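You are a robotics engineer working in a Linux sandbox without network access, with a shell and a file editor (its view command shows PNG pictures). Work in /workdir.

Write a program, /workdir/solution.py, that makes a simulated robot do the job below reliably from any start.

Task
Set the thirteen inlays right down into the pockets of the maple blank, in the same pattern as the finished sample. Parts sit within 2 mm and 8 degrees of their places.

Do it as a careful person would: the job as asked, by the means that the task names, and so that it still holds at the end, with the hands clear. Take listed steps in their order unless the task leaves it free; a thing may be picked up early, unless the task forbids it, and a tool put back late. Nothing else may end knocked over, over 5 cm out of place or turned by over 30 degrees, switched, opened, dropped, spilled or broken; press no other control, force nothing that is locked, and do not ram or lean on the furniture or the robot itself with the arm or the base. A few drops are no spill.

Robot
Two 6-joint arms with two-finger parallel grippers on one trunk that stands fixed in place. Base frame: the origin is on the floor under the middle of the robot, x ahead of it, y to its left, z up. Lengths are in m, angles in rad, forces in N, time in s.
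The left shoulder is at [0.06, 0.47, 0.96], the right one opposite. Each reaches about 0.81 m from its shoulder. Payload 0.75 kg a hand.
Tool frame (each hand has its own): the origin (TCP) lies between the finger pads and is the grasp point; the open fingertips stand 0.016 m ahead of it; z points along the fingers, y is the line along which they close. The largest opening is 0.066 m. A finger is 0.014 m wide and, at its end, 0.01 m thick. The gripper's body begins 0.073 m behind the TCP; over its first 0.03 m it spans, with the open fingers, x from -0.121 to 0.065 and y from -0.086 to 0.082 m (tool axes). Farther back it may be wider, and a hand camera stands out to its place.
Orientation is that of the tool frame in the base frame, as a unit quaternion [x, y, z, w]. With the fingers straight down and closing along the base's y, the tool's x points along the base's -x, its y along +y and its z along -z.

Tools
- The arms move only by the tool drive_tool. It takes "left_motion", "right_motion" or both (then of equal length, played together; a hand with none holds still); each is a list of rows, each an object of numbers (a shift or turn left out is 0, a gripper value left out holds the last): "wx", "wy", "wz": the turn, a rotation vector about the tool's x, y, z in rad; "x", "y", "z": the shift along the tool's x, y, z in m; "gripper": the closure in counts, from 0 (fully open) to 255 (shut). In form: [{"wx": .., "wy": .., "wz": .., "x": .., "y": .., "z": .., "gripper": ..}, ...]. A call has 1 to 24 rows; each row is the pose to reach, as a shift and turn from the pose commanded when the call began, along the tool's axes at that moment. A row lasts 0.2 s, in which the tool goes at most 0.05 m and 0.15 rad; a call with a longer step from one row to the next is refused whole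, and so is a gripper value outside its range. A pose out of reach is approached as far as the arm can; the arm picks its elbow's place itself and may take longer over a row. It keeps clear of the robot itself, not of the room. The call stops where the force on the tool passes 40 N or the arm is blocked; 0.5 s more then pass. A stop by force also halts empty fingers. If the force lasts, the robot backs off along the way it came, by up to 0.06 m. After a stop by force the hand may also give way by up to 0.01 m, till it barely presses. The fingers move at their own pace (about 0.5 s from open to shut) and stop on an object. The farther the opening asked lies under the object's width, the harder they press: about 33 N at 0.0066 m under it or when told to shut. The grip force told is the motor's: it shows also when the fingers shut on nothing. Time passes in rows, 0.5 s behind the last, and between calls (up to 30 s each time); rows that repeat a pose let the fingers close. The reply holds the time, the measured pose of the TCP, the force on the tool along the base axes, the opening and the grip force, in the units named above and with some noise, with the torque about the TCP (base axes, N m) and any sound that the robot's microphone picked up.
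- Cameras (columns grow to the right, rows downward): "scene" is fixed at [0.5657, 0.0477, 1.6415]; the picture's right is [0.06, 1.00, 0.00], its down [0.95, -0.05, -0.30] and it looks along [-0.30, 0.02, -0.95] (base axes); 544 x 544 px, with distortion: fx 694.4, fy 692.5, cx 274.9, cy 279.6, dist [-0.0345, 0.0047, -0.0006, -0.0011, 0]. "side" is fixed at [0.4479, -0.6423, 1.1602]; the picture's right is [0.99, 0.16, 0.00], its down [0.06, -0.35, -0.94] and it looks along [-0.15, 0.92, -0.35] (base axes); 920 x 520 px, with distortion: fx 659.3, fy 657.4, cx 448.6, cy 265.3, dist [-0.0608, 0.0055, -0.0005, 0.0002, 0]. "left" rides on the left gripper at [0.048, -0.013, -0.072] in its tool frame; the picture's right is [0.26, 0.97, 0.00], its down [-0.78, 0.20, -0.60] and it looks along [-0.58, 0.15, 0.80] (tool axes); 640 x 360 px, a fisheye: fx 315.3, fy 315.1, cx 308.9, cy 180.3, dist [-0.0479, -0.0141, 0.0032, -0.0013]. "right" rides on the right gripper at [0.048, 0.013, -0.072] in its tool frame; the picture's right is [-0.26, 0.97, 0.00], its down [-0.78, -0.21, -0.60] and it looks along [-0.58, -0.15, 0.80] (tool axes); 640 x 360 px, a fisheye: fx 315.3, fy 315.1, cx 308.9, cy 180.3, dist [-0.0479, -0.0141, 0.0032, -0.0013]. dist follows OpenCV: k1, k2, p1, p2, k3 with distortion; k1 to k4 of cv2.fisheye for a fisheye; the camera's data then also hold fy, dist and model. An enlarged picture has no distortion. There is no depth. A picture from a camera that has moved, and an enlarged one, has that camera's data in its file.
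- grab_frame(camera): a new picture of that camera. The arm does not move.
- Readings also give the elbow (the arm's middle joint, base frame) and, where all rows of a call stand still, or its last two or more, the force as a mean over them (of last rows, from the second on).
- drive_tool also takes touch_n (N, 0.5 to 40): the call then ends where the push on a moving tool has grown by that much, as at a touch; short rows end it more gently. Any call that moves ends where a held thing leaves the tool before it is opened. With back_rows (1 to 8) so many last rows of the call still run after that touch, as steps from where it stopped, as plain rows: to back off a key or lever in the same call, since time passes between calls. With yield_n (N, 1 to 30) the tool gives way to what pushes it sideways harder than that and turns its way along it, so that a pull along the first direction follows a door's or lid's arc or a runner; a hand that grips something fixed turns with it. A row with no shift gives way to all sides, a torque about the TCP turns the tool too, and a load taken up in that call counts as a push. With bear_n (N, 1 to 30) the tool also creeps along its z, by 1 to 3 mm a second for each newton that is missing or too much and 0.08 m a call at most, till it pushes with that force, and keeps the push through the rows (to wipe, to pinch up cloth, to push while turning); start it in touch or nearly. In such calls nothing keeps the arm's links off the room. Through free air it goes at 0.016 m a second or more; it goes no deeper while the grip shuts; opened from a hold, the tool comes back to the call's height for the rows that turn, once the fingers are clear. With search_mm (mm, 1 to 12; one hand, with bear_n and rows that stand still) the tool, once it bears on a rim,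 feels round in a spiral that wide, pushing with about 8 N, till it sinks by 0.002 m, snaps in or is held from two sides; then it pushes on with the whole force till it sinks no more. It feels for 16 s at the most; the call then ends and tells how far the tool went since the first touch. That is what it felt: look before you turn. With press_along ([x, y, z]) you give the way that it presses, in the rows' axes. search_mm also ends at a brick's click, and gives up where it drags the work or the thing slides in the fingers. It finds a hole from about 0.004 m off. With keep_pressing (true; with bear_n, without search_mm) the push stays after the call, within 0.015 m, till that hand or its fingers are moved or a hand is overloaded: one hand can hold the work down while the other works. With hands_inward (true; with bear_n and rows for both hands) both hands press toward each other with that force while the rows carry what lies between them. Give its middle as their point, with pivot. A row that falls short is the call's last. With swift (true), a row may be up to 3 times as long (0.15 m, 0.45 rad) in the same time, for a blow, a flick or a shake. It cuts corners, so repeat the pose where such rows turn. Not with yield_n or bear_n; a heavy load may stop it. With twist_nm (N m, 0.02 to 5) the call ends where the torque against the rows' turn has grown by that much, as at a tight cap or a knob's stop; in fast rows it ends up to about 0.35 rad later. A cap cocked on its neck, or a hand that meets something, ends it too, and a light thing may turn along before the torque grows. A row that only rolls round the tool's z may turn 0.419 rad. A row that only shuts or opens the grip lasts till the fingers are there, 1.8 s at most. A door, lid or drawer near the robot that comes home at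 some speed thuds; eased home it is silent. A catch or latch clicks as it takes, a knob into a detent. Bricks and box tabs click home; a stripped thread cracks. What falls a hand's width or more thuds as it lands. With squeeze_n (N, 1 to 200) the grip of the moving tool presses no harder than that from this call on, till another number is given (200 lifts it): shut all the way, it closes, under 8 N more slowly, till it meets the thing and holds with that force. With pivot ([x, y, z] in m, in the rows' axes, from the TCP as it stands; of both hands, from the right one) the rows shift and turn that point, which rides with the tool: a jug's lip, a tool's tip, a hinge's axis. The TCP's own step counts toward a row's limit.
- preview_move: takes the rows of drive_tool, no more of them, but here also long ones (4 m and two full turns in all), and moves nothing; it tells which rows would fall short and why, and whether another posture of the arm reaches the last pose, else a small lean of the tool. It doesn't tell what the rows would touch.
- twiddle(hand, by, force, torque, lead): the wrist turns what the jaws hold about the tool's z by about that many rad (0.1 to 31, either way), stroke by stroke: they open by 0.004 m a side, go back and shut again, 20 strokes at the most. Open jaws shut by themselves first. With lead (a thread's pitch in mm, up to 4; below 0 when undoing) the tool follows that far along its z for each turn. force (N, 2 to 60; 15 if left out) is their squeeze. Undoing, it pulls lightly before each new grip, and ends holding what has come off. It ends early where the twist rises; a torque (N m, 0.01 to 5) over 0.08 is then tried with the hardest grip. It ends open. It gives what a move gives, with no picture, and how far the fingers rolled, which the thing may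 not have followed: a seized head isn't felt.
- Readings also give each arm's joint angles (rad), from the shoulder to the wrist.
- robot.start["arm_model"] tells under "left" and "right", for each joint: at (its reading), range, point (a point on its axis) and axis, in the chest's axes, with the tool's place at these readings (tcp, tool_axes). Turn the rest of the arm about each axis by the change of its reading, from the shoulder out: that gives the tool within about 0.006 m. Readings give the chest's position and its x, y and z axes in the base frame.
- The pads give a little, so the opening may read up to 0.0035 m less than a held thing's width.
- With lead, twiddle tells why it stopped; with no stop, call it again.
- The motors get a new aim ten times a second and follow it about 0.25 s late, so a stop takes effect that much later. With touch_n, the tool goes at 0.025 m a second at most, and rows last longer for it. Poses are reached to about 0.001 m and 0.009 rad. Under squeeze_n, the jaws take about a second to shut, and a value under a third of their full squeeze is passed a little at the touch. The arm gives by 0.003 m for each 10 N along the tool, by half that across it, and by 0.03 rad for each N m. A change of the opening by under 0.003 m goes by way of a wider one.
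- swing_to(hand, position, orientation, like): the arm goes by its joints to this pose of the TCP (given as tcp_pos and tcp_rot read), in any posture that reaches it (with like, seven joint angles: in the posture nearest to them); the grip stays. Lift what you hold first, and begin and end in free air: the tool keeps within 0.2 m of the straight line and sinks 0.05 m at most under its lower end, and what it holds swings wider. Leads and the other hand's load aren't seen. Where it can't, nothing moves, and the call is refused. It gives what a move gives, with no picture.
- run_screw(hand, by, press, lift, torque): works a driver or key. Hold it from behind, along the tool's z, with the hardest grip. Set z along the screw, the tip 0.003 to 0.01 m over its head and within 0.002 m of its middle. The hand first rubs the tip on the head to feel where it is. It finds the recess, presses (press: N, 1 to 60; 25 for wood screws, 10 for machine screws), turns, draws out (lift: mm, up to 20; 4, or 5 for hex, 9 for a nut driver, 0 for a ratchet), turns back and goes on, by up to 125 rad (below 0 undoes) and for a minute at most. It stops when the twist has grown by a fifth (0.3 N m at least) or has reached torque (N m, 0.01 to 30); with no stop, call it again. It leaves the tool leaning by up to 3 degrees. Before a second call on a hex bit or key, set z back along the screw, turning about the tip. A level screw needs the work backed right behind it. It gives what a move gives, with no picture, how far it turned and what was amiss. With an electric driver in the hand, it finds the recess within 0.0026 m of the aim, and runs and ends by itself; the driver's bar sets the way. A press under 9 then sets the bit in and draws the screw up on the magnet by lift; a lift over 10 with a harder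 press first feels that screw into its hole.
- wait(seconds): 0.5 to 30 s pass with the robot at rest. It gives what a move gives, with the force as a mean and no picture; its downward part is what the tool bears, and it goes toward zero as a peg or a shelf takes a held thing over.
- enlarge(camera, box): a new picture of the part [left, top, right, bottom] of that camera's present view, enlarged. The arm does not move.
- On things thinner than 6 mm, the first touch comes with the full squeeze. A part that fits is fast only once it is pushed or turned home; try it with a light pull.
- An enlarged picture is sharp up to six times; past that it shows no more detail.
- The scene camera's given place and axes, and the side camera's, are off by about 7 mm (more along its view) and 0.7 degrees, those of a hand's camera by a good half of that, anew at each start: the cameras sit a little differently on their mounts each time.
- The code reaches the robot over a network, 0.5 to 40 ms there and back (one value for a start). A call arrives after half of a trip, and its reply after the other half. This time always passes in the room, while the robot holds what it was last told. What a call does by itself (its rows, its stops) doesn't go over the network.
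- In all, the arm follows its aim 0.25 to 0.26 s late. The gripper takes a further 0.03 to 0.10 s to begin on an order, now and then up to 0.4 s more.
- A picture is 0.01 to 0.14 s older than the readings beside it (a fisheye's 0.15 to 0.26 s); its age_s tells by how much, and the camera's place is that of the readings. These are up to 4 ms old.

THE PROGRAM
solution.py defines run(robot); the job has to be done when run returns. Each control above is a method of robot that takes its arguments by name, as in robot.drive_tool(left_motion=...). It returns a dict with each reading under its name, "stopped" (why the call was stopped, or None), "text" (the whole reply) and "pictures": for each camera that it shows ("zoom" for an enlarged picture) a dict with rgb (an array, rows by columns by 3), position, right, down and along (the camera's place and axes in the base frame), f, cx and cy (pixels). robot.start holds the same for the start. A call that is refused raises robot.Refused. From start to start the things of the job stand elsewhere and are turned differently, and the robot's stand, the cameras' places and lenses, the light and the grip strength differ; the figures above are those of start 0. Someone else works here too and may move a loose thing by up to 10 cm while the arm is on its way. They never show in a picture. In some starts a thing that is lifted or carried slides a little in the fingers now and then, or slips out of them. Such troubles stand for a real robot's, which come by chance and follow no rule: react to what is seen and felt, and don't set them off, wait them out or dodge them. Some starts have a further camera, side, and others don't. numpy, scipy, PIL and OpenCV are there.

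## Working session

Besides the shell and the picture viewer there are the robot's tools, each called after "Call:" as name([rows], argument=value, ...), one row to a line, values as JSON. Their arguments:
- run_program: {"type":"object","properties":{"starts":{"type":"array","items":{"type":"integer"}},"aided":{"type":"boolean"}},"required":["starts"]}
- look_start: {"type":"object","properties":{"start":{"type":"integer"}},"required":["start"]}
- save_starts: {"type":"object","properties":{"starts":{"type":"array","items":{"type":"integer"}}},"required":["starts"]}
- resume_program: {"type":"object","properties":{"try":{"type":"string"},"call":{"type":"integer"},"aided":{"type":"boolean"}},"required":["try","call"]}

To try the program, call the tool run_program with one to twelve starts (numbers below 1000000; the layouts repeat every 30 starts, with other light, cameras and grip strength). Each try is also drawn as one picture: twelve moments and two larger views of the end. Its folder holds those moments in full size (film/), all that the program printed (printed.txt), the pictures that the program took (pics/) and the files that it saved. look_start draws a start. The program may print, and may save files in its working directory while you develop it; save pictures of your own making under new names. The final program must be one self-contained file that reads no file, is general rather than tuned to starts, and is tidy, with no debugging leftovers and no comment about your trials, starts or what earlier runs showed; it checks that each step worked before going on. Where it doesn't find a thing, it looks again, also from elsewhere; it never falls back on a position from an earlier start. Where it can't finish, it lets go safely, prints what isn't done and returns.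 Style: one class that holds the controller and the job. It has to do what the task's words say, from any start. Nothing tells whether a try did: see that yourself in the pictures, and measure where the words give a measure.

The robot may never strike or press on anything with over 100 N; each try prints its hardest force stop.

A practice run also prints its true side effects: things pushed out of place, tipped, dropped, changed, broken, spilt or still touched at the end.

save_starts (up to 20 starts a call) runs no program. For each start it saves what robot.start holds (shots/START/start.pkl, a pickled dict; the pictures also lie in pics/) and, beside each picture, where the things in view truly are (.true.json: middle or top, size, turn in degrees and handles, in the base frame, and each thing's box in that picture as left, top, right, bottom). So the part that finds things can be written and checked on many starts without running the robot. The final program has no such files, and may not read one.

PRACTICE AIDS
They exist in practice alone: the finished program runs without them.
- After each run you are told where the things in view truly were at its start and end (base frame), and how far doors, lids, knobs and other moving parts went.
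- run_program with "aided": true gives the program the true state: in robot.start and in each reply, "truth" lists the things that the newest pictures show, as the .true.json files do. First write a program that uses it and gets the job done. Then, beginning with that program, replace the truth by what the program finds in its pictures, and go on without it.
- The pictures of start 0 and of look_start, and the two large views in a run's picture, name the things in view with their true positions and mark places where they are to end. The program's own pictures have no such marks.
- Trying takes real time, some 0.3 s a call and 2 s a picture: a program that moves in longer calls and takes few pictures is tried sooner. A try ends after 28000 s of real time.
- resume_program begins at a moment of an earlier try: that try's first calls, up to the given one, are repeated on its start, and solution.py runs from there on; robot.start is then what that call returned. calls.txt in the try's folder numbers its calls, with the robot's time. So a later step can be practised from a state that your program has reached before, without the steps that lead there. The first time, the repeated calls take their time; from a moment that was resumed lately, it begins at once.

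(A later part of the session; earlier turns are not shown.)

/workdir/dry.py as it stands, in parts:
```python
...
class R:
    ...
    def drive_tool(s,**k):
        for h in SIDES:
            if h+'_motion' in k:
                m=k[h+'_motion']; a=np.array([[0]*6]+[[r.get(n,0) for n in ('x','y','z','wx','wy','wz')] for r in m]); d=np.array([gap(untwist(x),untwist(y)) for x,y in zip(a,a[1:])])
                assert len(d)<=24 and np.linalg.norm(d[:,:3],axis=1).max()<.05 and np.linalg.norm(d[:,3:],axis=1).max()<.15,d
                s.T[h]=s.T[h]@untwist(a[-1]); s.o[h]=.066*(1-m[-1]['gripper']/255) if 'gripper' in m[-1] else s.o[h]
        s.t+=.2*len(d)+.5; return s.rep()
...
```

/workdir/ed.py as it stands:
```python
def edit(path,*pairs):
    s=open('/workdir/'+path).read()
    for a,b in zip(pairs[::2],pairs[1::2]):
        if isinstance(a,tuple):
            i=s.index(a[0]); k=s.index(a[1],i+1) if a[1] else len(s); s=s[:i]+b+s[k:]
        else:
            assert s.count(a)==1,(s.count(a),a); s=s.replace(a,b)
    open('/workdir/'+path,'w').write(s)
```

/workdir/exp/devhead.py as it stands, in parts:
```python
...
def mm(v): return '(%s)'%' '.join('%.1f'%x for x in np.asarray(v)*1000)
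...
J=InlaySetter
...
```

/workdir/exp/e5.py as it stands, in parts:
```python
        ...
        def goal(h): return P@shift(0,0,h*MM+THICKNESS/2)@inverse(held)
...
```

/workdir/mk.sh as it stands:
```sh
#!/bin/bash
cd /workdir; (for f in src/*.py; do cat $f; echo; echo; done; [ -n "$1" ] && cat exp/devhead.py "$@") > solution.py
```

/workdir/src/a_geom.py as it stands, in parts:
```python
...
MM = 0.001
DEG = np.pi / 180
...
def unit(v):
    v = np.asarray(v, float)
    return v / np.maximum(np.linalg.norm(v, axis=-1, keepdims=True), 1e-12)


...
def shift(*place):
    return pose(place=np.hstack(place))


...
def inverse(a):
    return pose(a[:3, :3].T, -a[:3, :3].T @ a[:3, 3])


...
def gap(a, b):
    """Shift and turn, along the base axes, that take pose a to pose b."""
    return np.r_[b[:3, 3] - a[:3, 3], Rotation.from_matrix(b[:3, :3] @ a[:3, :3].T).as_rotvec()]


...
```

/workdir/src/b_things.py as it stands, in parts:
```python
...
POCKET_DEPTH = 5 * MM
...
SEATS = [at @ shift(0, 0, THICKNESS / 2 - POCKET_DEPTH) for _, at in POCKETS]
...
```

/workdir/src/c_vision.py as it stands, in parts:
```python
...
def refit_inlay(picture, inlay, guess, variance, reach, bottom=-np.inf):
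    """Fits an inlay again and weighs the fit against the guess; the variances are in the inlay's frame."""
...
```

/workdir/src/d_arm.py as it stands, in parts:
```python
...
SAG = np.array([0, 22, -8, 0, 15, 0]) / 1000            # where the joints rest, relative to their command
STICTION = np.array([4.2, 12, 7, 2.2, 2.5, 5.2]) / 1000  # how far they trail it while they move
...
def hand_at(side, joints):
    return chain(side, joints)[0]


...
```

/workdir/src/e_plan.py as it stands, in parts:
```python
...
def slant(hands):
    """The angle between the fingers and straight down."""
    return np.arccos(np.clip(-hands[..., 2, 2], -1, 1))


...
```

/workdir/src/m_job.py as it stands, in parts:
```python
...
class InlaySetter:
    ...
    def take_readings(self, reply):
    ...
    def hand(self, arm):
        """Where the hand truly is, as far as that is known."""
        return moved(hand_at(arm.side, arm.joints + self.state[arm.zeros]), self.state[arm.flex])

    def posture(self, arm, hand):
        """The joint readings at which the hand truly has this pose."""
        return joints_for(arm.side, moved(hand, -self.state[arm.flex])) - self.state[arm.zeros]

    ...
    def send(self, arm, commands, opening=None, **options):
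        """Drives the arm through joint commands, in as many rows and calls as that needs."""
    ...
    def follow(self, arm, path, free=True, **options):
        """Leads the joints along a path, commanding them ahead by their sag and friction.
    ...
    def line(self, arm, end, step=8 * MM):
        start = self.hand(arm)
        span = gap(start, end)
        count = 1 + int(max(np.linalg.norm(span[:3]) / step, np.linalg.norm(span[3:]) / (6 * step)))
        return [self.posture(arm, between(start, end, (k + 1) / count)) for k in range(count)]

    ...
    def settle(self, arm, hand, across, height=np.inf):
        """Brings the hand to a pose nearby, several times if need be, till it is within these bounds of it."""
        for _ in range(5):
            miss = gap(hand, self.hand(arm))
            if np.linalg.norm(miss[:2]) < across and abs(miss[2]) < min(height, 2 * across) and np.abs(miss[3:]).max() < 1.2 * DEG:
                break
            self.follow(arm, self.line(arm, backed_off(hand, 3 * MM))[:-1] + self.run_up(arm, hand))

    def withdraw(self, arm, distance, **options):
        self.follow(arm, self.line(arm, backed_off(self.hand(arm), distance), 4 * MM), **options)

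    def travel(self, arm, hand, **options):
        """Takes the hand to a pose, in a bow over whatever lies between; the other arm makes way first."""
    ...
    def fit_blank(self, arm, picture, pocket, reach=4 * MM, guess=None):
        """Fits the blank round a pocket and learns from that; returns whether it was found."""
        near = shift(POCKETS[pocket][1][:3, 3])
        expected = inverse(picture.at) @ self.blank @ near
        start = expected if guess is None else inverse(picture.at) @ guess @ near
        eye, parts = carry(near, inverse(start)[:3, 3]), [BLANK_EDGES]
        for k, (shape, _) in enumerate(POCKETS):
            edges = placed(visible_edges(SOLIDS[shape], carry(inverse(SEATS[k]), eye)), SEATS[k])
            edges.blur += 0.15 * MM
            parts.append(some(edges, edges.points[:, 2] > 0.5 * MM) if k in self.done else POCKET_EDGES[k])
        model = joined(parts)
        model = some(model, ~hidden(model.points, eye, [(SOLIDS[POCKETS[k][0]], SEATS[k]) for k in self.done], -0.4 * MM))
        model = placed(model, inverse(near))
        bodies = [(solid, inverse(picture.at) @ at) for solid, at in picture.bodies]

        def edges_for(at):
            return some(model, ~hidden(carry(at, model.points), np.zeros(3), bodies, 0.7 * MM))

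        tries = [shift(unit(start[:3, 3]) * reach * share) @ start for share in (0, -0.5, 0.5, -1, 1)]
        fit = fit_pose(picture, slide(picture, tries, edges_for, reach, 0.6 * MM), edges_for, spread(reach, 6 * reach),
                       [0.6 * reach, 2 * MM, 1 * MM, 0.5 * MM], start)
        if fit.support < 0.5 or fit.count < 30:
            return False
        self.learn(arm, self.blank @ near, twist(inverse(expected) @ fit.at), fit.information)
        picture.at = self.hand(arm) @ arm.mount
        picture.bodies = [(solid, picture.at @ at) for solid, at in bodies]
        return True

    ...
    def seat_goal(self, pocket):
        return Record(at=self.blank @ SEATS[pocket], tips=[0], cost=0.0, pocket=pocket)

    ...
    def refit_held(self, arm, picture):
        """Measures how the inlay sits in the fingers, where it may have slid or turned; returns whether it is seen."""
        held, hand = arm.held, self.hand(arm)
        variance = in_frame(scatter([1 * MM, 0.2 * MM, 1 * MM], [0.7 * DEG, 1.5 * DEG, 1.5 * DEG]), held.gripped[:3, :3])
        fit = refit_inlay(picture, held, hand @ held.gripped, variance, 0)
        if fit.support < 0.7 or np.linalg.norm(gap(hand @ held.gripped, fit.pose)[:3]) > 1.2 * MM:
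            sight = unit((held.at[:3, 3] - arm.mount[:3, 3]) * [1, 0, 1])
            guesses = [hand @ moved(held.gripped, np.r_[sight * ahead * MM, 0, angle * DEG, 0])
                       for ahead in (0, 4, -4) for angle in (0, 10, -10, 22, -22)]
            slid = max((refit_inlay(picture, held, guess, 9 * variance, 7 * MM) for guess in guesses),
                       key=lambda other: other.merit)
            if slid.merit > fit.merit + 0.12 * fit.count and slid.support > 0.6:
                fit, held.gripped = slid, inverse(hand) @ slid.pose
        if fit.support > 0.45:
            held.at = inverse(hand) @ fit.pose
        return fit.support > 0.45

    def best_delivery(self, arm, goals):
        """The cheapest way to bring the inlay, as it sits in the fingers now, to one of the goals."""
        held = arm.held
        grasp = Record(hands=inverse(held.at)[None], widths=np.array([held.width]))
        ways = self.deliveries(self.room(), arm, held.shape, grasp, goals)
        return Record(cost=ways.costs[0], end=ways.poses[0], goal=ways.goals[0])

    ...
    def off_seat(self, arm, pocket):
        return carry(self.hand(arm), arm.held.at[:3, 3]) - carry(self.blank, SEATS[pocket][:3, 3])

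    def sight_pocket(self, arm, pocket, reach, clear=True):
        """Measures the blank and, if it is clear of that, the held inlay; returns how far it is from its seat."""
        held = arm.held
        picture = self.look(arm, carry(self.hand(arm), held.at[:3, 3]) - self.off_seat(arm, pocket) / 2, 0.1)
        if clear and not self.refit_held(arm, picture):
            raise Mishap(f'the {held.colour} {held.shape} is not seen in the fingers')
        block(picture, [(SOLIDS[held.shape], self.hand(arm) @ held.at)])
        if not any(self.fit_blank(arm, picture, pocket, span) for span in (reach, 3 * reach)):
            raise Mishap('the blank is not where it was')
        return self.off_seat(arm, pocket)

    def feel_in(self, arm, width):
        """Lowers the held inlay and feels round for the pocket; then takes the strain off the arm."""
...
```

```bash
cd /workdir && python3 - <<'EOF'
from ed import edit
edit('src/m_job.py',
'''                       key=lambda other: other.merit)
            if slid.merit > fit.merit + 0.12 * fit.count and slid.support > 0.6:''',
'''                       key=worth)
            if worth(slid) > worth(fit) + 0.1 * fit.count and slid.support > 0.6:''',
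'''        fit = refit_inlay(picture, held, hand @ held.gripped, variance, 0)
''','''
        def worth(fit):
            return fit.merit - 0.9 * fit.count * np.linalg.norm(gap(hand @ held.gripped, fit.pose)[3:])

        fit = refit_inlay(picture, held, hand @ held.gripped, variance, 0)
''',
"fit.support < 0.5 or fit.count < 30","fit.support < 0.5 or fit.count < 12",
"- self.off_seat(arm, pocket) / 2, 0.1)","- self.off_seat(arm, pocket) / 2, 0.115)")
EOF
cat > exp/ins.py <<'EOF'
RES=open('res.txt','w')
def twisting(s,arm,hands,amp):
    path=[s.posture(arm,h) for h in hands]; n=len(path)
    for k in range(n-2):
        path[k][5]+=amp*DEG*(1 if k%4<2 else -1)*min(1,(n-2-k)/4)
    return path
def insert(s,arm,pocket,end):
    held=arm.held; rng=np.random.default_rng(pocket+int(1e5*s.state[24])%1000)
    s.travel(arm, shift(0, 0, POCKET_DEPTH + 14 * MM) @ end @ inverse(held.at))
    s.sight_pocket(arm, pocket, 5 * MM)
    way = s.best_delivery(arm, [s.seat_goal(pocket)]); spin = inverse(way.goal.at) @ way.end
    def seat(z): return shift(0, 0, z*MM) @ s.blank @ SEATS[pocket] @ spin @ inverse(held.at)
    for trial in range(9):
        mode=trial%3; out=[held.shape,'%.0f'%(slant(s.hand(arm))/DEG),'mode%d'%mode]
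        for _ in range(3):
            s.settle(arm, seat(8), 1.0 * MM, 1.5 * MM)
            off=s.sight_pocket(arm, pocket, 3 * MM)
            if np.linalg.norm(off[:2]) < 1.5 * MM: break
        out+=['hover',mm(off)]
        def state(tag):
            kin=s.off_seat(arm,pocket); off=s.sight_pocket(arm,pocket,4*MM,clear=False)
            yaw=gap(seat(0),s.hand(arm))[3:]/DEG
            out.extend([tag,mm(off),'k%.1f'%(kin[2]*1e3),'r(%.1f %.1f %.1f)'%tuple(yaw),'F%.1f'%G.reply.get(arm.side+'_ft_force',[0,0,0])[2] if 0 else '']); return off
        if mode==0: s.follow(arm,s.line(arm,seat(-2),2*MM),free=False)
        else:
            zs=[4.2,3.6,3,2.4,1.8,1.2,.6,0,-.6,-1.2,-1.8,-2,-2] if mode==1 else [4.5,4,3.5,3.2,3,2.8,2.6,2.4,2.2,2,1.8,1.6,1.4,1,0,-1,-2,-2]
            s.follow(arm,s.line(arm,seat(5),2*MM)+twisting(s,arm,[seat(z) for z in zs],3),free=False)
        off=state('down')
        if off[2]>2.3*MM:
            if mode==0 and trial%2:
                s.feel_in(arm,2.5); out.append('SANK' if 0 else ''); off=state('search')
                cmd=arm.command; d=-hand_at(arm.side,cmd)[2,:3]
                r=s.robot.drive_tool(**{arm.side+'_motion':[dict(zip('xyz',(d*k*3*MM).tolist())) for k in (1,2,3,4)]},touch_n=2); s.take_readings(r)
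                out.append('touch:%s'%bool(r['stopped'])); arm.command=arm.joints
                s.send(arm,[s.posture(arm,shift(0,0,-2*MM)@s.hand(arm))-SAG]*2); arm.direction=np.zeros(6)
                b=s.off_seat(arm,pocket); s.withdraw(arm,9*MM); out+=['spring',mm(s.off_seat(arm,pocket)-b)]
            else:
                here=s.hand(arm); goal=seat(0); lat=np.r_[off[:2],0]; lat=unit(lat)*min(np.linalg.norm(lat),1.5*MM)
                hands=[shift(-lat*g+[0,0,z*MM])@goal for g,z in zip([0,.3,.6,.9,1.2,1.5,1.5,1.5,1.5,1.5,1.2,.8,.4,0,0,0],[2,2,2,2,2,2,2,1.5,1,.5,0,-.5,-1,-2,-2,-2])]
                path=twisting(s,arm,hands,3); d=arm.direction.copy()
                s.send(arm,[q-SAG+d*STICTION*[0,1,1,0,0,0]+np.sign(path[7]-path[0])*STICTION*[1,0,0,1,1,0]*(3<k<12) for k,q in enumerate(path)])
                off=state('rub')
        print(*out,file=RES,flush=True)
        if s.off_seat(arm,pocket)[2]<7*MM: s.withdraw(arm,10*MM)
        s.sight_pocket(arm,pocket,4*MM)
    _insert(s,arm,pocket,end)
_insert=J.insert; J.insert=insert
_open=J.open_pockets
J.open_pockets=lambda s: [k for k in _open(s) if k in (4,9,7,6,0) and s.failures[k]<1]
EOF
./mk.sh exp/ins.py
```

```text
(no output)
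```

Call:
run_program(starts=[1,17,10])

```text
start 1: the program ran to its end; ended at 1161 s after 735 calls; force stops 0; side effects: none; picture: runs/017_start1/film.png
truly, at the start (base frame, m): red arrow inlay middle [0.473, 0.113, 0.753], turned -101.0 degrees; black dot inlay middle [0.428, 0.087, 0.753], turned 86.0 degrees; teal bar inlay middle [0.477, -0.066, 0.753], turned -95.0 degrees; purple diamond inlay middle [0.428, -0.069, 0.753], turned 100.0 degrees; black bar inlay middle [0.381, 0.236, 0.746], turned 95.0 degrees; red dot inlay middle [0.473, 0.061, 0.753], turned 91.0 degrees; teal lozenge inlay middle [0.381, 0.008, 0.746], turned 118.0 degrees; red dot inlay middle [0.49, -0.14, 0.753], turned -156.0 degrees; black bar inlay middle [0.392, -0.106, 0.746], turned 171.0 degrees; purple diamond inlay middle [0.428, 0.139, 0.753], turned 96.0 degrees; teal bar inlay middle [0.473, 0.009, 0.753], turned -10.0 degrees; black dot inlay middle [0.428, -0.017, 0.753], turned 87.0 degrees; red arrow inlay middle [0.467, 0.206, 0.753], turned -162.0 degrees; green cue tip middle [0.412, 0.319, 0.761], turned -90.0 degrees; orange tip clamp middle [0.51, 0.319, 0.773], turned -90.0 degrees; white ferrule middle [0.46, 0.319, 0.759], turned -90.0 degrees
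truly, at the end (base frame, m): red arrow inlay middle [0.444, 0.026, 0.753], turned -89.0 degrees; black dot inlay middle [0.428, 0.087, 0.753], turned 86.0 degrees; teal bar inlay middle [0.477, -0.066, 0.753], turned -95.0 degrees; purple diamond inlay middle [0.428, -0.069, 0.753], turned 100.0 degrees; black bar inlay middle [0.381, 0.236, 0.746], turned 95.0 degrees; red dot inlay middle [0.544, 0.057, 0.789], turned -169.0 degrees; teal lozenge inlay middle [0.542, 0.028, 0.789], turned 86.0 degrees; red dot inlay middle [0.49, -0.14, 0.753], turned -156.0 degrees; black bar inlay middle [0.539, -0.018, 0.789], turned 86.0 degrees; purple diamond inlay middle [0.548, 0.099, 0.789], turned 86.0 degrees; teal bar inlay middle [0.473, 0.009, 0.753], turned -10.0 degrees; black dot inlay middle [0.428, -0.017, 0.753], turned 87.0 degrees; red arrow inlay middle [0.467, 0.206, 0.753], turned -162.0 degrees; blue cue tip middle [0.412, 0.373, 0.761], turned -90.0 degrees; black cue tip middle [0.412, 0.427, 0.761], turned -90.0 degrees; green cue tip middle [0.412, 0.319, 0.761], turned -90.0 degrees
M717 the red arrow does not go into its pocket
4 inlays are set.

start 17: the program ran to its end; ended at 812 s after 558 calls; force stops 0; side effects: none; picture: runs/017_start17/film.png
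truly, at the start (base frame, m): red arrow inlay middle [0.423, 0.013, 0.753], turned -101.0 degrees; black dot inlay middle [0.378, -0.013, 0.753], turned 86.0 degrees; teal bar inlay middle [0.424, -0.163, 0.753], turned -120.0 degrees; purple diamond inlay middle [0.319, -0.08, 0.746], turned -4.0 degrees; black bar inlay middle [0.316, 0.091, 0.746], turned 133.0 degrees; red dot inlay middle [0.423, -0.039, 0.753], turned 91.0 degrees; teal lozenge inlay middle [0.333, -0.034, 0.746], turned 126.0 degrees; red dot inlay middle [0.456, -0.226, 0.746], turned 92.0 degrees; black bar inlay middle [0.33, -0.221, 0.746], turned 122.0 degrees; purple diamond inlay middle [0.326, 0.016, 0.746], turned 82.0 degrees; teal bar inlay middle [0.423, -0.091, 0.753], turned -10.0 degrees; black dot inlay middle [0.378, -0.117, 0.753], turned 87.0 degrees; red arrow inlay middle [0.404, 0.097, 0.753], turned -89.0 degrees; felt-topped inlay board middle [0.401, -0.065, 0.743], turned -90.0 degrees; pocketed maple blank middle [0.503, -0.065, 0.764], turned -90.0 degrees; green cue tip middle [0.362, 0.219, 0.761], turned -90.0 degrees
truly, at the end (base frame, m): red arrow inlay middle [0.502, -0.205, 0.789], turned -90.0 degrees; black dot inlay middle [0.378, -0.013, 0.753], turned 86.0 degrees; teal bar inlay middle [0.424, -0.163, 0.753], turned -120.0 degrees; purple diamond inlay middle [0.319, -0.08, 0.746], turned -4.0 degrees; black bar inlay middle [0.316, 0.091, 0.746], turned 133.0 degrees; red dot inlay middle [0.502, -0.036, 0.789], turned 132.0 degrees; teal lozenge inlay middle [0.502, -0.066, 0.789], turned -90.0 degrees; red dot inlay middle [0.456, -0.226, 0.746], turned 92.0 degrees; black bar inlay middle [0.502, -0.112, 0.789], turned 90.0 degrees;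 purple diamond inlay middle [0.503, 0.006, 0.789], turned 90.0 degrees; teal bar inlay middle [0.423, -0.091, 0.753], turned -10.0 degrees; black dot inlay middle [0.378, -0.117, 0.753], turned 87.0 degrees; red arrow inlay middle [0.404, 0.097, 0.753], turned -89.0 degrees; brown cue tip middle [0.362, 0.381, 0.761], turned -90.0 degrees; black cue tip middle [0.362, 0.327, 0.761], turned -90.0 degrees; white ferrule middle [0.41, 0.381, 0.759], turned -90.0 degrees
5 inlays are set.

start 10: the program ran to its end; ended at 1200 s after 754 calls; force stops 0; side effects: inlay is still touched; picture: runs/017_start10/film.png
truly, at the start (base frame, m): red arrow inlay middle [0.508, 0.102, 0.753], turned -101.0 degrees; black dot inlay middle [0.457, 0.09, 0.753], turned -103.0 degrees; teal bar inlay middle [0.507, -0.054, 0.753], turned 3.0 degrees; purple diamond inlay middle [0.462, -0.079, 0.753], turned 100.0 degrees; black bar inlay middle [0.49, 0.223, 0.746], turned -77.0 degrees; red dot inlay middle [0.508, 0.05, 0.753], turned 91.0 degrees; teal lozenge inlay middle [0.436, 0.028, 0.751], turned -54.0 degrees; red dot inlay middle [0.518, -0.126, 0.753], turned 85.0 degrees; black bar inlay middle [0.434, -0.133, 0.75], turned 91.0 degrees; purple diamond inlay middle [0.464, 0.129, 0.753], turned 96.0 degrees; teal bar inlay middle [0.508, -0.002, 0.753], turned -10.0 degrees; black dot inlay middle [0.462, -0.027, 0.753], turned 87.0 degrees; red arrow inlay middle [0.509, 0.154, 0.753], turned -86.0 degrees; green cue tip middle [0.462, 0.319, 0.761], turned -90.0 degrees; white ferrule middle [0.51, 0.319, 0.759], turned -90.0 degrees; blue cue tip middle [0.462, 0.373, 0.761], turned -90.0 degrees
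truly, at the end (base frame, m): red arrow inlay middle [0.6, -0.104, 0.789], turned -90.0 degrees; black dot inlay middle [0.457, 0.09, 0.753], turned -103.0 degrees; teal bar inlay middle [0.507, -0.054, 0.753], turned 3.0 degrees; purple diamond inlay middle [0.462, -0.079, 0.753], turned 100.0 degrees; black bar inlay middle [0.49, 0.223, 0.746], turned -77.0 degrees; red dot inlay middle [0.6, 0.065, 0.789], turned 46.0 degrees; teal lozenge inlay middle [0.6, 0.036, 0.789], turned -90.0 degrees; red dot inlay middle [0.518, -0.126, 0.753], turned 85.0 degrees; black bar inlay middle [0.257, -0.396, 1.009], turned -90.0 degrees; purple diamond inlay middle [0.599, 0.108, 0.789], turned 91.0 degrees; teal bar inlay middle [0.508, -0.002, 0.753], turned -10.0 degrees; black dot inlay middle [0.462, -0.027, 0.753], turned 87.0 degrees; red arrow inlay middle [0.509, 0.154, 0.753], turned -86.0 degrees; black cue tip middle [0.462, 0.427, 0.761], turned -90.0 degrees; blue cue tip middle [0.462, 0.373, 0.761], turned -90.0 degrees; brown cue tip middle [0.462, 0.481, 0.761], turned -90.0 degrees
M152 the purple diamond does not sit in its pocket
M745 the black bar left the fingers
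3 inlays are set.
```

```bash
cd /workdir; for s in 1 17 10; do echo == $s; cat runs/017_start$s/res.txt | sed -e 's/  */ /g' -e 's/hover/h/' -e 's/mode/m/'| cut -c1-200; done
```

```text
== 1
bar 42 m0 h (-0.7 1.1 8.1) down (0.8 2.9 6.1) k7.2 r(0.3 -0.6 0.3) rub (1.1 1.7 5.7) k6.2 r(0.3 -0.8 0.3) 
bar 43 m1 h (-0.4 0.5 9.6) down (1.2 2.3 5.3) k5.0 r(-0.0 -0.8 0.6) rub (1.9 0.7 5.1) k4.9 r(0.2 -0.7 -0.1) 
bar 43 m2 h (1.1 0.4 11.3) down (-0.6 0.4 0.3) k0.2 r(-0.5 -0.2 0.4) 
bar 43 m0 h (0.8 0.1 9.5) down (2.0 0.8 5.6) k5.6 r(0.2 -0.5 0.0) search (-1.5 0.3 0.6) k0.7 r(-0.3 -1.0 1.1) touch:True spring (0.3 1.1 13.0)
bar 45 m1 h (0.2 -0.4 10.0) down (1.1 4.4 5.5) k5.1 r(0.2 -0.7 0.4) rub (2.0 3.6 5.7) k5.8 r(0.7 -0.8 -0.0) 
bar 45 m2 h (0.5 -0.6 8.4) down (0.8 3.1 5.4) k4.8 r(-0.1 -0.7 0.7) rub (1.3 1.7 5.9) k6.4 r(0.3 -0.7 0.0) 
bar 45 m0 h (0.3 0.5 8.6) down (0.8 0.9 5.5) k5.6 r(-0.0 -0.6 0.2) rub (1.0 1.6 5.7) k5.8 r(0.4 -0.6 -0.1) 
bar 45 m1 h (-0.2 0.9 10.3) down (-1.4 0.4 0.7) k0.8 r(-0.2 -0.1 0.2) 
bar 45 m2 h (-0.8 -0.8 7.5) down (2.5 2.5 5.8) k5.9 r(0.4 -0.9 0.4) rub (1.0 1.9 5.9) k5.9 r(0.2 -0.7 0.2) 
diamond 12 m0 h (0.5 -0.5 7.0) down (2.1 -1.4 4.6) k4.2 r(-0.3 -0.2 0.2) rub (1.1 -1.0 4.4) k3.8 r(-0.5 -0.6 -0.4) 
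diamond 13 m1 h (-0.3 -0.3 9.6) down (2.4 -1.4 5.3) k5.9 r(-0.8 -0.4 0.2) rub (1.6 -1.1 4.9) k4.9 r(-0.5 -0.6 -0.6) 
diamond 12 m2 h (0.6 -0.6 9.4) down (4.5 -1.1 4.9) k4.8 r(-0.6 -0.7 0.3) rub (2.5 -1.1 4.5) k4.3 r(-0.6 -0.6 -0.1) 
diamond 13 m0 h (0.3 -0.4 8.8) down (0.9 0.1 5.1) k5.8 r(-0.1 -0.0 0.2) search (0.3 0.1 0.3) k0.8 r(-0.2 0.2 0.0) touch:True spring (2.5 -1.3 15.2)
diamond 13 m1 h (-1.0 0.3 9.5) down (0.4 -0.1 0.0) k0.6 r(-0.2 0.1 0.2) 
diamond 12 m2 h (-0.5 -0.1 8.9) down (0.4 -0.1 -0.0) k0.2 r(-0.2 0.3 0.2) 
diamond 12 m0 h (0.6 -0.5 8.7) down (1.6 -0.3 4.5) k3.8 r(-0.7 -0.2 0.2) rub (0.8 -1.2 9.7) k10.1 r(-0.5 -0.8 -0.5) 
diamond 13 m1 h (-0.1 0.0 8.8) down (0.4 0.0 -0.5) k-0.8 r(-0.2 -0.1 0.2) 
diamond 12 m2 h (-0.7 -0.5 9.8) down (0.1 0.6 -0.5) k-1.0 r(-0.2 0.0 0.4) 
dot 18 m0 h (1.0 -0.5 9.0) down (2.3 -0.7 5.7) k5.8 r(-0.6 -0.4 -0.1) rub (2.4 -1.4 5.5) k5.4 r(-0.5 -0.5 -0.2) 
dot 18 m1 h (-0.2 0.3 8.3) down (4.3 -1.6 5.6) k5.8 r(-0.5 -0.8 0.4) rub (2.8 -1.7 6.1) k6.6 r(-0.5 -0.5 -0.4) 
dot 18 m2 h (0.1 -0.0 11.4) down (3.4 -1.6 5.1) k4.6 r(-0.7 -0.6 0.2) rub (0.8 -0.5 5.2) k5.0 r(-0.5 -0.5 -0.4) 
dot 18 m0 h (0.5 -0.3 12.4) down (2.0 -1.2 5.0) k4.1 r(-0.4 -0.5 0.1) search (1.0 -1.2 1.4) k1.6 r(-0.1 0.1 -0.3) touch:True spring (2.6 -2.1 17.7)
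dot 20 m1 h (-0.8 0.9 8.6) down (0.5 -0.7 1.1) k1.0 r(-0.3 0.4 0.3) 
dot 18 m2 h (0.5 -0.3 7.7) down (1.2 -0.6 3.2) k3.3 r(-0.5 -0.1 0.2) rub (0.7 -1.0 0.9) k0.9 r(-0.3 -0.4 -0.1) 
dot 30 m0 h (-0.6 -0.6 9.8) down (1.0 -0.6 3.2) k3.1 r(-0.4 -0.4 -0.1) rub (0.6 -0.5 1.3) k1.2 r(-0.3 -0.4 -0.4) 
dot 29 m1 h (0.5 -0.4 8.5) down (2.8 0.2 4.0) k3.9 r(-0.3 -0.5 0.3) rub (2.4 -1.3 4.3) k4.1 r(-0.2 -0.7 -0.4) 
dot 29 m2 h (-0.7 0.4 9.1) down (2.6 -0.9 4.0) k4.0 r(-0.6 -0.2 0.4) rub (0.6 -0.7 0.7) k0.1 r(-0.1 -0.1 -0.5) 
lozenge 24 m0 h (0.6 -0.1 8.0) down (0.7 -0.1 4.8) k4.9 r(0.0 -0.0 -0.1) rub (-0.3 -0.3 0.5) k0.3 r(-0.2 -0.1 -0.2) 
lozenge 23 m1 h (0.3 0.2 9.0) down (3.8 -1.6 5.9) k6.7 r(-0.8 -0.5 0.2) rub (2.5 -1.8 5.0) k5.1 r(-0.6 -0.5 0.1) 
lozenge 24 m2 h (-0.6 -0.5 9.5) down (-0.4 -0.1 0.6) k0.6 r(-0.3 0.3 -0.0) 
lozenge 23 m0 h (0.1 -0.1 8.9) down (2.4 -1.5 5.3) k5.6 r(-0.5 -0.5 0.1) search (-0.2 -0.4 -0.1) k-0.6 r(-0.3 -0.4 -0.2) touch:True spring (2.9 -2.0 17.3)
lozenge 26 m1 h (-0.4 -0.5 8.0) down (-0.4 -0.1 -0.0) k-0.9 r(-0.1 -0.1 -0.0) 
lozenge 24 m2 h (-1.2 -0.5 7.0) down (3.5 -0.9 5.1) k5.1 r(-0.6 -0.3 0.7) rub (2.5 -1.5 4.9) k5.0 r(-0.2 -0.5 -0.3) 
lozenge 24 m0 h (0.2 0.3 9.4) down (2.6 -1.6 5.4) k6.2 r(-0.5 -0.7 -0.1) rub (1.4 -0.8 4.7) k4.7 r(-0.3 -0.7 -0.4) 
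lozenge 25 m1 h (-0.4 -0.7 7.6) down (-0.2 0.3 0.1) k-0.3 r(-0.1 0.2 0.3) 
lozenge 24 m2 h (0.6 -0.2 9.5) down (-0.4 0.1 0.8) k1.0 r(-0.2 0.4 0.2) 
arrow 23 m0 h (-0.3 -0.7 8.3) down (0.5 3.0 5.2) k4.8 r(0.5 -0.5 -0.1) rub (3.4 2.6 5.6) k5.5 r(0.9 -0.5 -0.2) 
arrow 25 m1 h (0.5 0.5 9.3) down (0.5 -0.5 4.1) k3.9 r(0.3 0.2 -0.1) rub (0.3 -0.4 3.9) k3.6 r(0.4 0.2 -0.5) 
arrow 24 m2 h (0.4 0.0 8.9) down (0.3 -0.2 4.1) k4.0 r(0.4 -0.2 -0.0) rub (0.1 -0.5 4.0) k3.9 r(0.3 0.2 -0.4) 
arrow 24 m0 h (0.7 1.3 10.1) down (-0.0 0.8 6.0) k6.3 r(0.2 -0.4 0.3) search (-0.3 -0.4 4.5) k5.0 r(0.1 -0.7 -2.3) touch:True spring (2.2 1.3 15.2)
arrow 25 m1 h (-0.7 -0.2 7.7) down (2.8 3.7 5.5) k5.6 r(0.7 -0.6 0.2) rub (2.1 2.4 5.6) k5.6 r(0.8 -0.3 -0.3) 
arrow 25 m2 h (0.3 0.3 9.3) down (-0.3 3.4 5.3) k5.1 r(0.6 -0.3 0.2) rub (-0.2 2.5 5.4) k5.3 r(0.6 -0.0 -0.3) 
arrow 24 m0 h (0.5 0.3 9.0) down (0.7 0.0 4.9) k5.1 r(0.2 -0.4 0.2) rub (0.4 -0.3 4.0) k3.9 r(0.4 0.3 -0.7) 
arrow 24 m1 h (0.1 -0.1 9.4) down (3.6 3.2 5.4) k5.3 r(0.7 -0.7 -0.1) rub (2.7 2.0 5.6) k5.6 r(0.7 -0.4 -0.3) 
arrow 24 m2 h (1.1 -0.4 9.6) down (0.3 -0.1 4.1) k3.9 r(0.3 0.0 -0.2) rub (0.2 -0.1 4.2) k4.1 r(0.4 0.1 -0.5) 
== 17
bar 0 m0 h (-0.0 0.8 8.0) down (0.5 1.9 4.6) k4.8 r(0.2 -0.4 -0.0) rub (0.4 -0.3 0.0) k0.3 r(0.0 -0.0 -0.2) 
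bar 0 m1 h (-0.2 -0.1 7.1) down (0.1 -0.2 0.1) k-0.1 r(-0.2 -0.1 0.1) 
bar 1 m2 h (1.0 -0.4 9.5) down (-0.1 -0.1 0.1) k-0.0 r(0.1 0.0 0.2) 
bar 0 m0 h (0.9 0.9 9.5) down (-0.1 -0.3 0.6) k-0.5 r(-0.1 -0.3 -0.1) 
bar 0 m1 h (-0.6 -0.4 8.6) down (-0.2 -0.2 -0.9) k-1.6 r(-0.1 -0.1 0.0) 
bar 0 m2 h (0.1 0.2 9.6) down (0.4 -0.4 -0.1) k0.2 r(-0.0 0.3 -0.0) 
bar 0 m0 h (0.2 -0.1 7.3) down (2.6 0.4 4.7) k4.4 r(0.2 -0.4 -0.1) rub (-0.3 -0.3 4.7) k4.6 r(0.1 -0.3 -0.3) 
bar 1 m1 h (-0.5 -0.2 7.1) down (0.7 -0.3 -0.2) k0.2 r(-0.2 -0.4 0.1) 
bar 1 m2 h (0.2 -0.1 8.1) down (-0.2 -0.2 -0.1) k0.1 r(0.2 0.3 -0.1) 
diamond 19 m0 h (0.1 -0.6 7.6) down (0.3 -0.5 -0.8) k-0.9 r(0.1 -0.3 0.1) 
diamond 18 m1 h (-0.1 -0.7 10.3) down (0.5 -0.1 -0.3) k0.5 r(-0.4 -0.1 0.2) 
diamond 18 m2 h (0.7 0.1 10.1) down (2.4 -2.0 4.0) k3.6 r(-0.9 -0.2 0.2) rub (-0.2 0.0 -0.4) k-0.8 r(-0.1 -0.2 -0.2) 
diamond 18 m0 h (0.1 0.5 9.3) down (2.1 -0.9 4.0) k3.2 r(-0.6 -0.5 0.2) search (0.4 -0.5 -0.8) k-0.9 r(-0.5 -0.2 0.7) touch:True spring (1.3 -1.8 15.4)
diamond 20 m1 h (0.6 0.9 8.6) down (4.0 -2.8 4.6) k4.6 r(-0.9 -0.5 0.5) rub (3.6 -1.5 5.0) k5.3 r(-0.5 -0.6 0.0) 
diamond 19 m2 h (1.1 -0.3 9.2) down (0.4 0.1 0.7) k0.6 r(-0.0 -0.0 0.4) 
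diamond 18 m0 h (-0.0 0.1 8.6) down (2.1 -1.3 4.2) k3.7 r(-0.4 -0.4 0.2) rub (0.1 0.2 -0.3) k-0.1 r(0.0 -0.3 -0.2) 
diamond 19 m1 h (0.4 -0.3 9.0) down (4.0 -2.4 4.3) k4.1 r(-0.8 -0.9 0.1) rub (1.2 -0.4 4.1) k3.8 r(0.0 -0.4 -0.4) 
diamond 18 m2 h (-0.4 -0.2 9.1) down (0.6 -0.1 1.1) k1.8 r(-0.2 0.1 0.4) 
dot 19 m0 h (0.3 0.3 7.7) down (0.1 0.3 1.0) k1.7 r(-0.3 -0.6 0.1) 
dot 18 m1 h (0.8 -0.1 8.7) down (0.3 0.1 0.7) k1.1 r(-0.1 -0.5 0.0) 
dot 18 m2 h (-0.5 -0.6 8.3) down (2.4 2.4 4.7) k4.8 r(0.6 -0.4 0.0) rub (1.7 2.4 4.6) k4.4 r(0.6 -0.6 -0.2) 
dot 18 m0 h (1.2 -0.4 9.5) down (1.5 0.2 4.6) k5.0 r(0.3 -0.5 -0.1) search (-0.3 -0.3 2.5) k3.6 r(0.5 -1.5 -0.3) touch:True spring (3.7 3.1 17.5)
dot 21 m1 h (0.7 -0.7 8.5) down (0.2 2.3 4.5) k4.2 r(0.3 -0.4 0.4) rub (-0.2 -0.1 0.8) k1.1 r(0.0 -0.2 0.1) 
dot 18 m2 h (-0.4 -0.8 6.3) down (3.1 3.8 4.6) k4.5 r(0.8 -0.6 0.1) rub (2.8 1.8 4.6) k4.5 r(0.6 -0.5 -0.7) 
dot 18 m0 h (0.6 -0.7 8.2) down (0.6 0.4 4.1) k4.3 r(0.2 -0.5 0.1) rub (-0.1 0.0 0.5) k0.6 r(-0.0 -0.2 -0.2) 
dot 18 m1 h (-0.2 1.1 8.9) down (-0.1 -0.1 0.3) k0.2 r(-0.1 -0.2 0.2) 
dot 18 m2 h (0.3 0.2 9.8) down (-0.2 0.1 0.9) k1.6 r(-0.2 -0.3 0.5) 
lozenge 12 m0 h (-0.2 -0.2 5.9) down (0.3 0.6 4.5) k4.7 r(0.3 -0.0 0.1) rub (0.0 -0.4 0.3) k-0.1 r(0.2 0.1 -0.3) 
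lozenge 12 m1 h (0.2 0.1 7.6) down (-0.1 -0.1 0.5) k0.2 r(0.1 -0.2 0.2) 
lozenge 12 m2 h (-0.4 -0.2 9.3) down (1.4 4.0 4.7) k4.5 r(0.8 -0.5 0.1) rub (1.0 1.8 4.6) k4.3 r(0.4 -0.1 -0.6) 
lozenge 13 m0 h (0.0 -0.7 9.0) down (-0.2 0.1 0.9) k1.1 r(0.2 -0.2 -0.1) 
lozenge 12 m1 h (1.4 0.6 10.5) down (0.1 0.1 0.7) k0.4 r(0.3 -0.1 -0.0) 
lozenge 12 m2 h (-0.2 0.0 7.2) down (0.1 2.3 4.3) k3.7 r(0.6 -0.2 0.1) rub (0.5 1.1 4.8) k4.8 r(0.6 -0.3 -0.3) 
lozenge 13 m0 h (0.7 -0.1 10.0) down (0.1 -0.3 0.8) k0.7 r(0.2 -0.1 0.2) 
lozenge 12 m1 h (0.3 0.0 8.2) down (0.2 -0.1 0.7) k0.5 r(0.1 -0.2 0.0) 
lozenge 12 m2 h (0.5 -0.1 6.6) down (4.1 3.1 5.0) k4.9 r(0.8 -0.7 -0.2) rub (3.1 2.3 5.1) k5.1 r(0.7 -0.5 -0.6) 
arrow 13 m0 h (0.3 0.0 9.3) down (1.8 1.3 5.8) k5.7 r(0.2 -0.5 0.1) rub (1.9 1.4 5.9) k6.0 r(0.6 -0.3 -0.8) 
arrow 13 m1 h (0.3 -0.3 8.4) down (1.8 2.1 5.6) k5.3 r(0.5 -0.6 -0.0) rub (1.7 1.6 6.4) k6.9 r(0.7 -0.6 -0.4) 
arrow 13 m2 h (0.2 0.3 8.1) down (1.7 1.1 5.6) k5.3 r(0.6 -0.3 -0.3) rub (2.0 1.3 5.8) k5.8 r(0.6 -0.5 -0.9) 
arrow 13 m0 h (0.5 0.3 9.4) down (1.4 1.2 5.8) k5.8 r(0.4 -0.5 -0.2) search (0.0 -1.3 0.7) k0.3 r(0.7 -0.3 0.5) touch:True spring (2.8 0.6 15.9)
arrow 13 m1 h (0.3 0.3 9.1) down (1.1 2.7 5.8) k5.9 r(0.6 -0.4 -0.3) rub (1.1 1.9 5.7) k5.8 r(0.5 -0.2 -0.7) 
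arrow 13 m2 h (0.0 -0.1 9.0) down (0.1 -0.9 0.5) k-0.0 r(-0.2 -0.2 0.3) 
arrow 12 m0 h (0.3 0.9 8.4) down (1.3 2.3 5.7) k5.7 r(0.4 -0.4 -0.2) rub (1.6 1.9 5.6) k5.5 r(0.6 -0.3 -0.4) 
arrow 13 m1 h (0.5 -0.2 9.4) down (0.2 -1.0 1.0) k1.2 r(-0.2 -0.2 -0.1) 
arrow 12 m2 h (-0.0 0.4 9.0) down (0.1 2.5 5.5) k5.3 r(0.5 -0.3 -0.1) rub (0.9 1.4 5.6) k5.5 r(0.6 -0.2 -0.6) 
== 10
diamond 24 m0 h (-0.4 -0.4 7.2) down (0.7 -0.3 -0.8) k-1.0 r(0.0 0.3 0.1) 
diamond 24 m1 h (0.8 -0.1 8.0) down (3.3 -1.6 4.5) k5.0 r(-0.6 -0.9 0.1) rub (1.6 -1.2 3.9) k3.6 r(-0.4 -0.7 -0.2) 
diamond 25 m2 h (0.4 -0.4 9.7) down (0.3 -0.2 -0.8) k-0.9 r(-0.3 0.0 0.2) 
diamond 24 m0 h (-0.8 -0.2 9.4) down (0.6 -0.4 1.2) k1.2 r(-0.0 -0.4 -0.1) 
diamond 24 m1 h (0.5 -0.7 9.3) down (5.4 -0.3 4.6) k5.0 r(-0.4 -0.8 0.4) rub (4.3 -1.0 4.8) k5.2 r(-0.4 -0.5 -0.2) 
diamond 24 m2 h (0.1 -0.6 9.5) down (0.7 -0.6 -0.4) k0.3 r(-0.4 0.0 0.3) 
diamond 24 m0 h (-0.5 1.1 9.6) down (2.4 -0.5 4.8) k5.3 r(-0.4 -0.6 -0.1) rub (2.6 -1.9 4.6) k4.8 r(-0.3 -0.4 -0.2) 
diamond 24 m1 h (0.3 -1.2 9.8) down (2.7 0.1 4.7) k5.1 r(-0.5 -0.4 0.4) rub (0.1 -0.4 -0.4) k-0.2 r(0.1 -0.0 -0.3) 
diamond 24 m2 h (-0.6 -0.4 8.6) down (4.0 -1.2 4.0) k3.5 r(-1.0 -0.6 0.4) rub (0.8 -0.8 1.1) k1.4 r(-0.2 -0.5 -0.2) 
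dot 30 m0 h (-0.2 -0.2 7.8) down (0.2 -0.3 5.1) k5.1 r(-0.0 -0.1 0.2) rub (-0.9 0.2 0.3) k0.1 r(0.2 0.3 -0.1) 
dot 29 m1 h (-0.9 0.2 6.6) down (3.2 -1.5 6.0) k6.6 r(-0.2 -0.8 -0.3) rub (2.7 -1.5 5.8) k6.0 r(-0.3 -1.0 -0.2) 
dot 30 m2 h (-0.4 -0.3 7.9) down (2.1 -0.2 5.1) k4.7 r(-0.3 -0.4 0.2) rub (1.5 -1.3 5.8) k6.5 r(-0.2 -0.7 -0.6) 
dot 30 m0 h (-0.6 -0.6 10.3) down (1.3 -1.5 5.3) k5.3 r(-0.5 -0.6 -0.1) search (-1.0 0.1 0.3) k0.2 r(-1.1 -1.6 0.6) touch:True spring (3.7 -2.5 20.6)
dot 34 m1 h (0.9 -0.5 8.0) down (2.6 -2.2 5.4) k6.0 r(-0.5 -0.9 -0.1) rub (1.8 -1.1 5.4) k5.7 r(-0.4 -0.7 -0.2) 
dot 31 m2 h (0.6 0.1 9.2) down (2.6 -0.5 4.9) k4.6 r(-0.2 -0.7 -0.3) rub (-0.5 0.2 0.4) k0.5 r(0.0 -0.2 -0.5) 
dot 30 m0 h (0.0 -0.4 9.3) down (0.4 -0.2 4.7) k5.1 r(-0.1 -0.2 -0.2) rub (-0.7 0.1 0.4) k0.6 r(0.1 0.1 -0.1) 
dot 30 m1 h (0.4 -0.3 8.6) down (-0.5 -0.2 0.2) k0.1 r(-0.1 0.2 -0.3) 
dot 30 m2 h (-0.0 -0.3 8.7) down (-0.2 -0.0 -0.2) k-0.8 r(-0.1 0.2 0.1) 
lozenge 30 m0 h (0.1 0.7 9.1) down (0.1 -0.6 0.9) k1.6 r(0.0 0.1 0.0) 
lozenge 30 m1 h (-0.3 0.4 8.2) down (3.4 -0.1 4.9) k5.4 r(-0.6 -0.6 0.2) rub (1.1 0.3 4.6) k5.0 r(-0.2 -0.5 -0.3) 
lozenge 31 m2 h (0.6 -0.1 8.9) down (-0.1 -0.2 0.7) k1.0 r(-0.5 0.2 0.4) 
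lozenge 30 m0 h (0.7 -0.5 8.4) down (2.4 -0.3 5.0) k4.5 r(-0.5 -0.3 0.4) search (11.8 1.8 5.2) k5.2 r(-1.3 -1.9 -0.2) touch:True spring (2.8 -3.0 17.0)
lozenge 35 m1 h (-0.0 -0.0 9.7) down (3.5 -2.9 5.3) k5.7 r(-1.0 -0.6 0.2) rub (2.7 -1.0 4.9) k4.4 r(-0.2 -0.4 -0.1) 
lozenge 31 m2 h (0.2 0.1 9.1) down (0.0 0.3 0.4) k0.4 r(-0.1 0.2 0.5) 
lozenge 30 m0 h (0.9 0.2 8.7) down (2.0 -0.2 5.3) k5.4 r(-0.2 -0.4 0.1) rub (-0.6 -0.1 0.2) k-0.0 r(0.1 0.1 -0.2) 
lozenge 29 m1 h (-0.8 0.6 7.2) down (-0.3 0.1 0.1) k-0.5 r(0.1 0.2 0.3) 
lozenge 29 m2 h (0.1 0.1 7.4) down (0.1 -0.2 0.4) k0.4 r(-0.3 0.1 0.3) 
arrow 36 m0 h (-1.0 -0.1 7.3) down (0.7 3.4 5.1) k4.9 r(0.6 -0.1 -0.2) rub (0.2 3.3 5.5) k5.5 r(0.8 -0.0 -0.5) 
arrow 37 m1 h (-0.4 1.2 8.7) down (3.8 3.8 5.2) k4.7 r(0.7 -0.7 -0.0) rub (3.0 2.4 5.5) k5.6 r(0.6 -0.2 -0.3) 
arrow 37 m2 h (-0.1 1.1 5.8) down (-0.8 0.5 0.2) k0.7 r(-0.2 0.2 -0.0) 
arrow 36 m0 h (-0.4 0.5 9.5) down (0.4 0.9 2.0) k1.5 r(0.3 -0.5 0.2) 
arrow 37 m1 h (-0.4 0.5 9.1) down (-0.8 1.2 -0.8) k-1.4 r(0.0 0.1 -0.3) 
arrow 36 m2 h (0.4 -0.2 7.6) down (-0.6 0.5 0.1) k0.1 r(-0.0 0.1 -0.2) 
arrow 36 m0 h (-0.5 -0.5 8.2) down (-0.7 0.1 0.1) k-0.1 r(0.1 -0.2 0.1) 
arrow 37 m1 h (-0.6 -0.6 8.7) down (-0.5 0.3 -0.3) k-0.3 r(0.1 -0.1 -0.2) 
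arrow 37 m2 h (0.2 -0.1 9.2) down (-0.7 0.5 -0.4) k-0.4 r(-0.0 -0.2 0.1) 
bar 41 m0 h (0.4 -1.1 7.6) down (-0.0 0.5 2.5) k3.3 r(0.1 -0.6 -0.1) rub (-0.5 0.8 2.1) k2.1 r(0.3 0.1 -0.5) 
bar 41 m1 h (0.5 0.2 9.1) down (1.1 2.1 2.8) k2.8 r(0.2 0.1 -0.3) rub (0.8 1.4 2.8) k3.1 r(0.2 0.0 -0.4) 
bar 41 m2 h (1.3 0.1 11.0) down (0.1 1.9 2.4) k2.6 r(0.2 -0.5 -0.1) rub (0.3 0.8 2.4) k2.4 r(0.3 0.2 -0.4) 
bar 40 m0 h (-0.1 -0.7 8.3) down (1.5 1.7 3.1) k4.0 r(0.5 -0.4 0.0) search (3.5 5.7 2.2) k2.3 r(1.4 -1.6 0.2) touch:True spring (1.8 -0.8 14.5)
bar 44 m1 h (2.4 -0.5 8.8) down (0.2 1.0 2.6) k2.9 r(0.6 -0.3 -0.1) rub (0.0 -0.5 1.9) k1.4 r(0.5 -0.0 -0.3) 
bar 42 m2 h (-0.6 -1.3 7.4) down (1.2 1.5 3.4) k3.5 r(0.2 -0.1 -0.2) rub (1.1 2.2 3.5) k3.9 r(0.3 0.2 -0.2) 
bar 42 m0 h (0.9 -1.0 9.4) down (0.3 3.2 3.0) k4.1 r(-0.2 -0.6 -0.1) rub (0.3 -0.5 3.3) k3.3 r(0.3 -0.1 -0.4) 
bar 48 m1 h (-0.9 0.5 9.4) down (1.4 1.7 3.0) k3.0 r(0.3 -0.2 -0.2) rub (0.6 2.0 3.2) k3.3 r(0.5 -0.2 -0.1) 
bar 46 m2 h (0.6 0.1 11.0) down (-0.1 2.1 3.5) k4.4 r(0.2 -0.4 0.1) rub (2.1 0.1 3.3) k3.4 r(0.5 -0.3 -0.3) 
```

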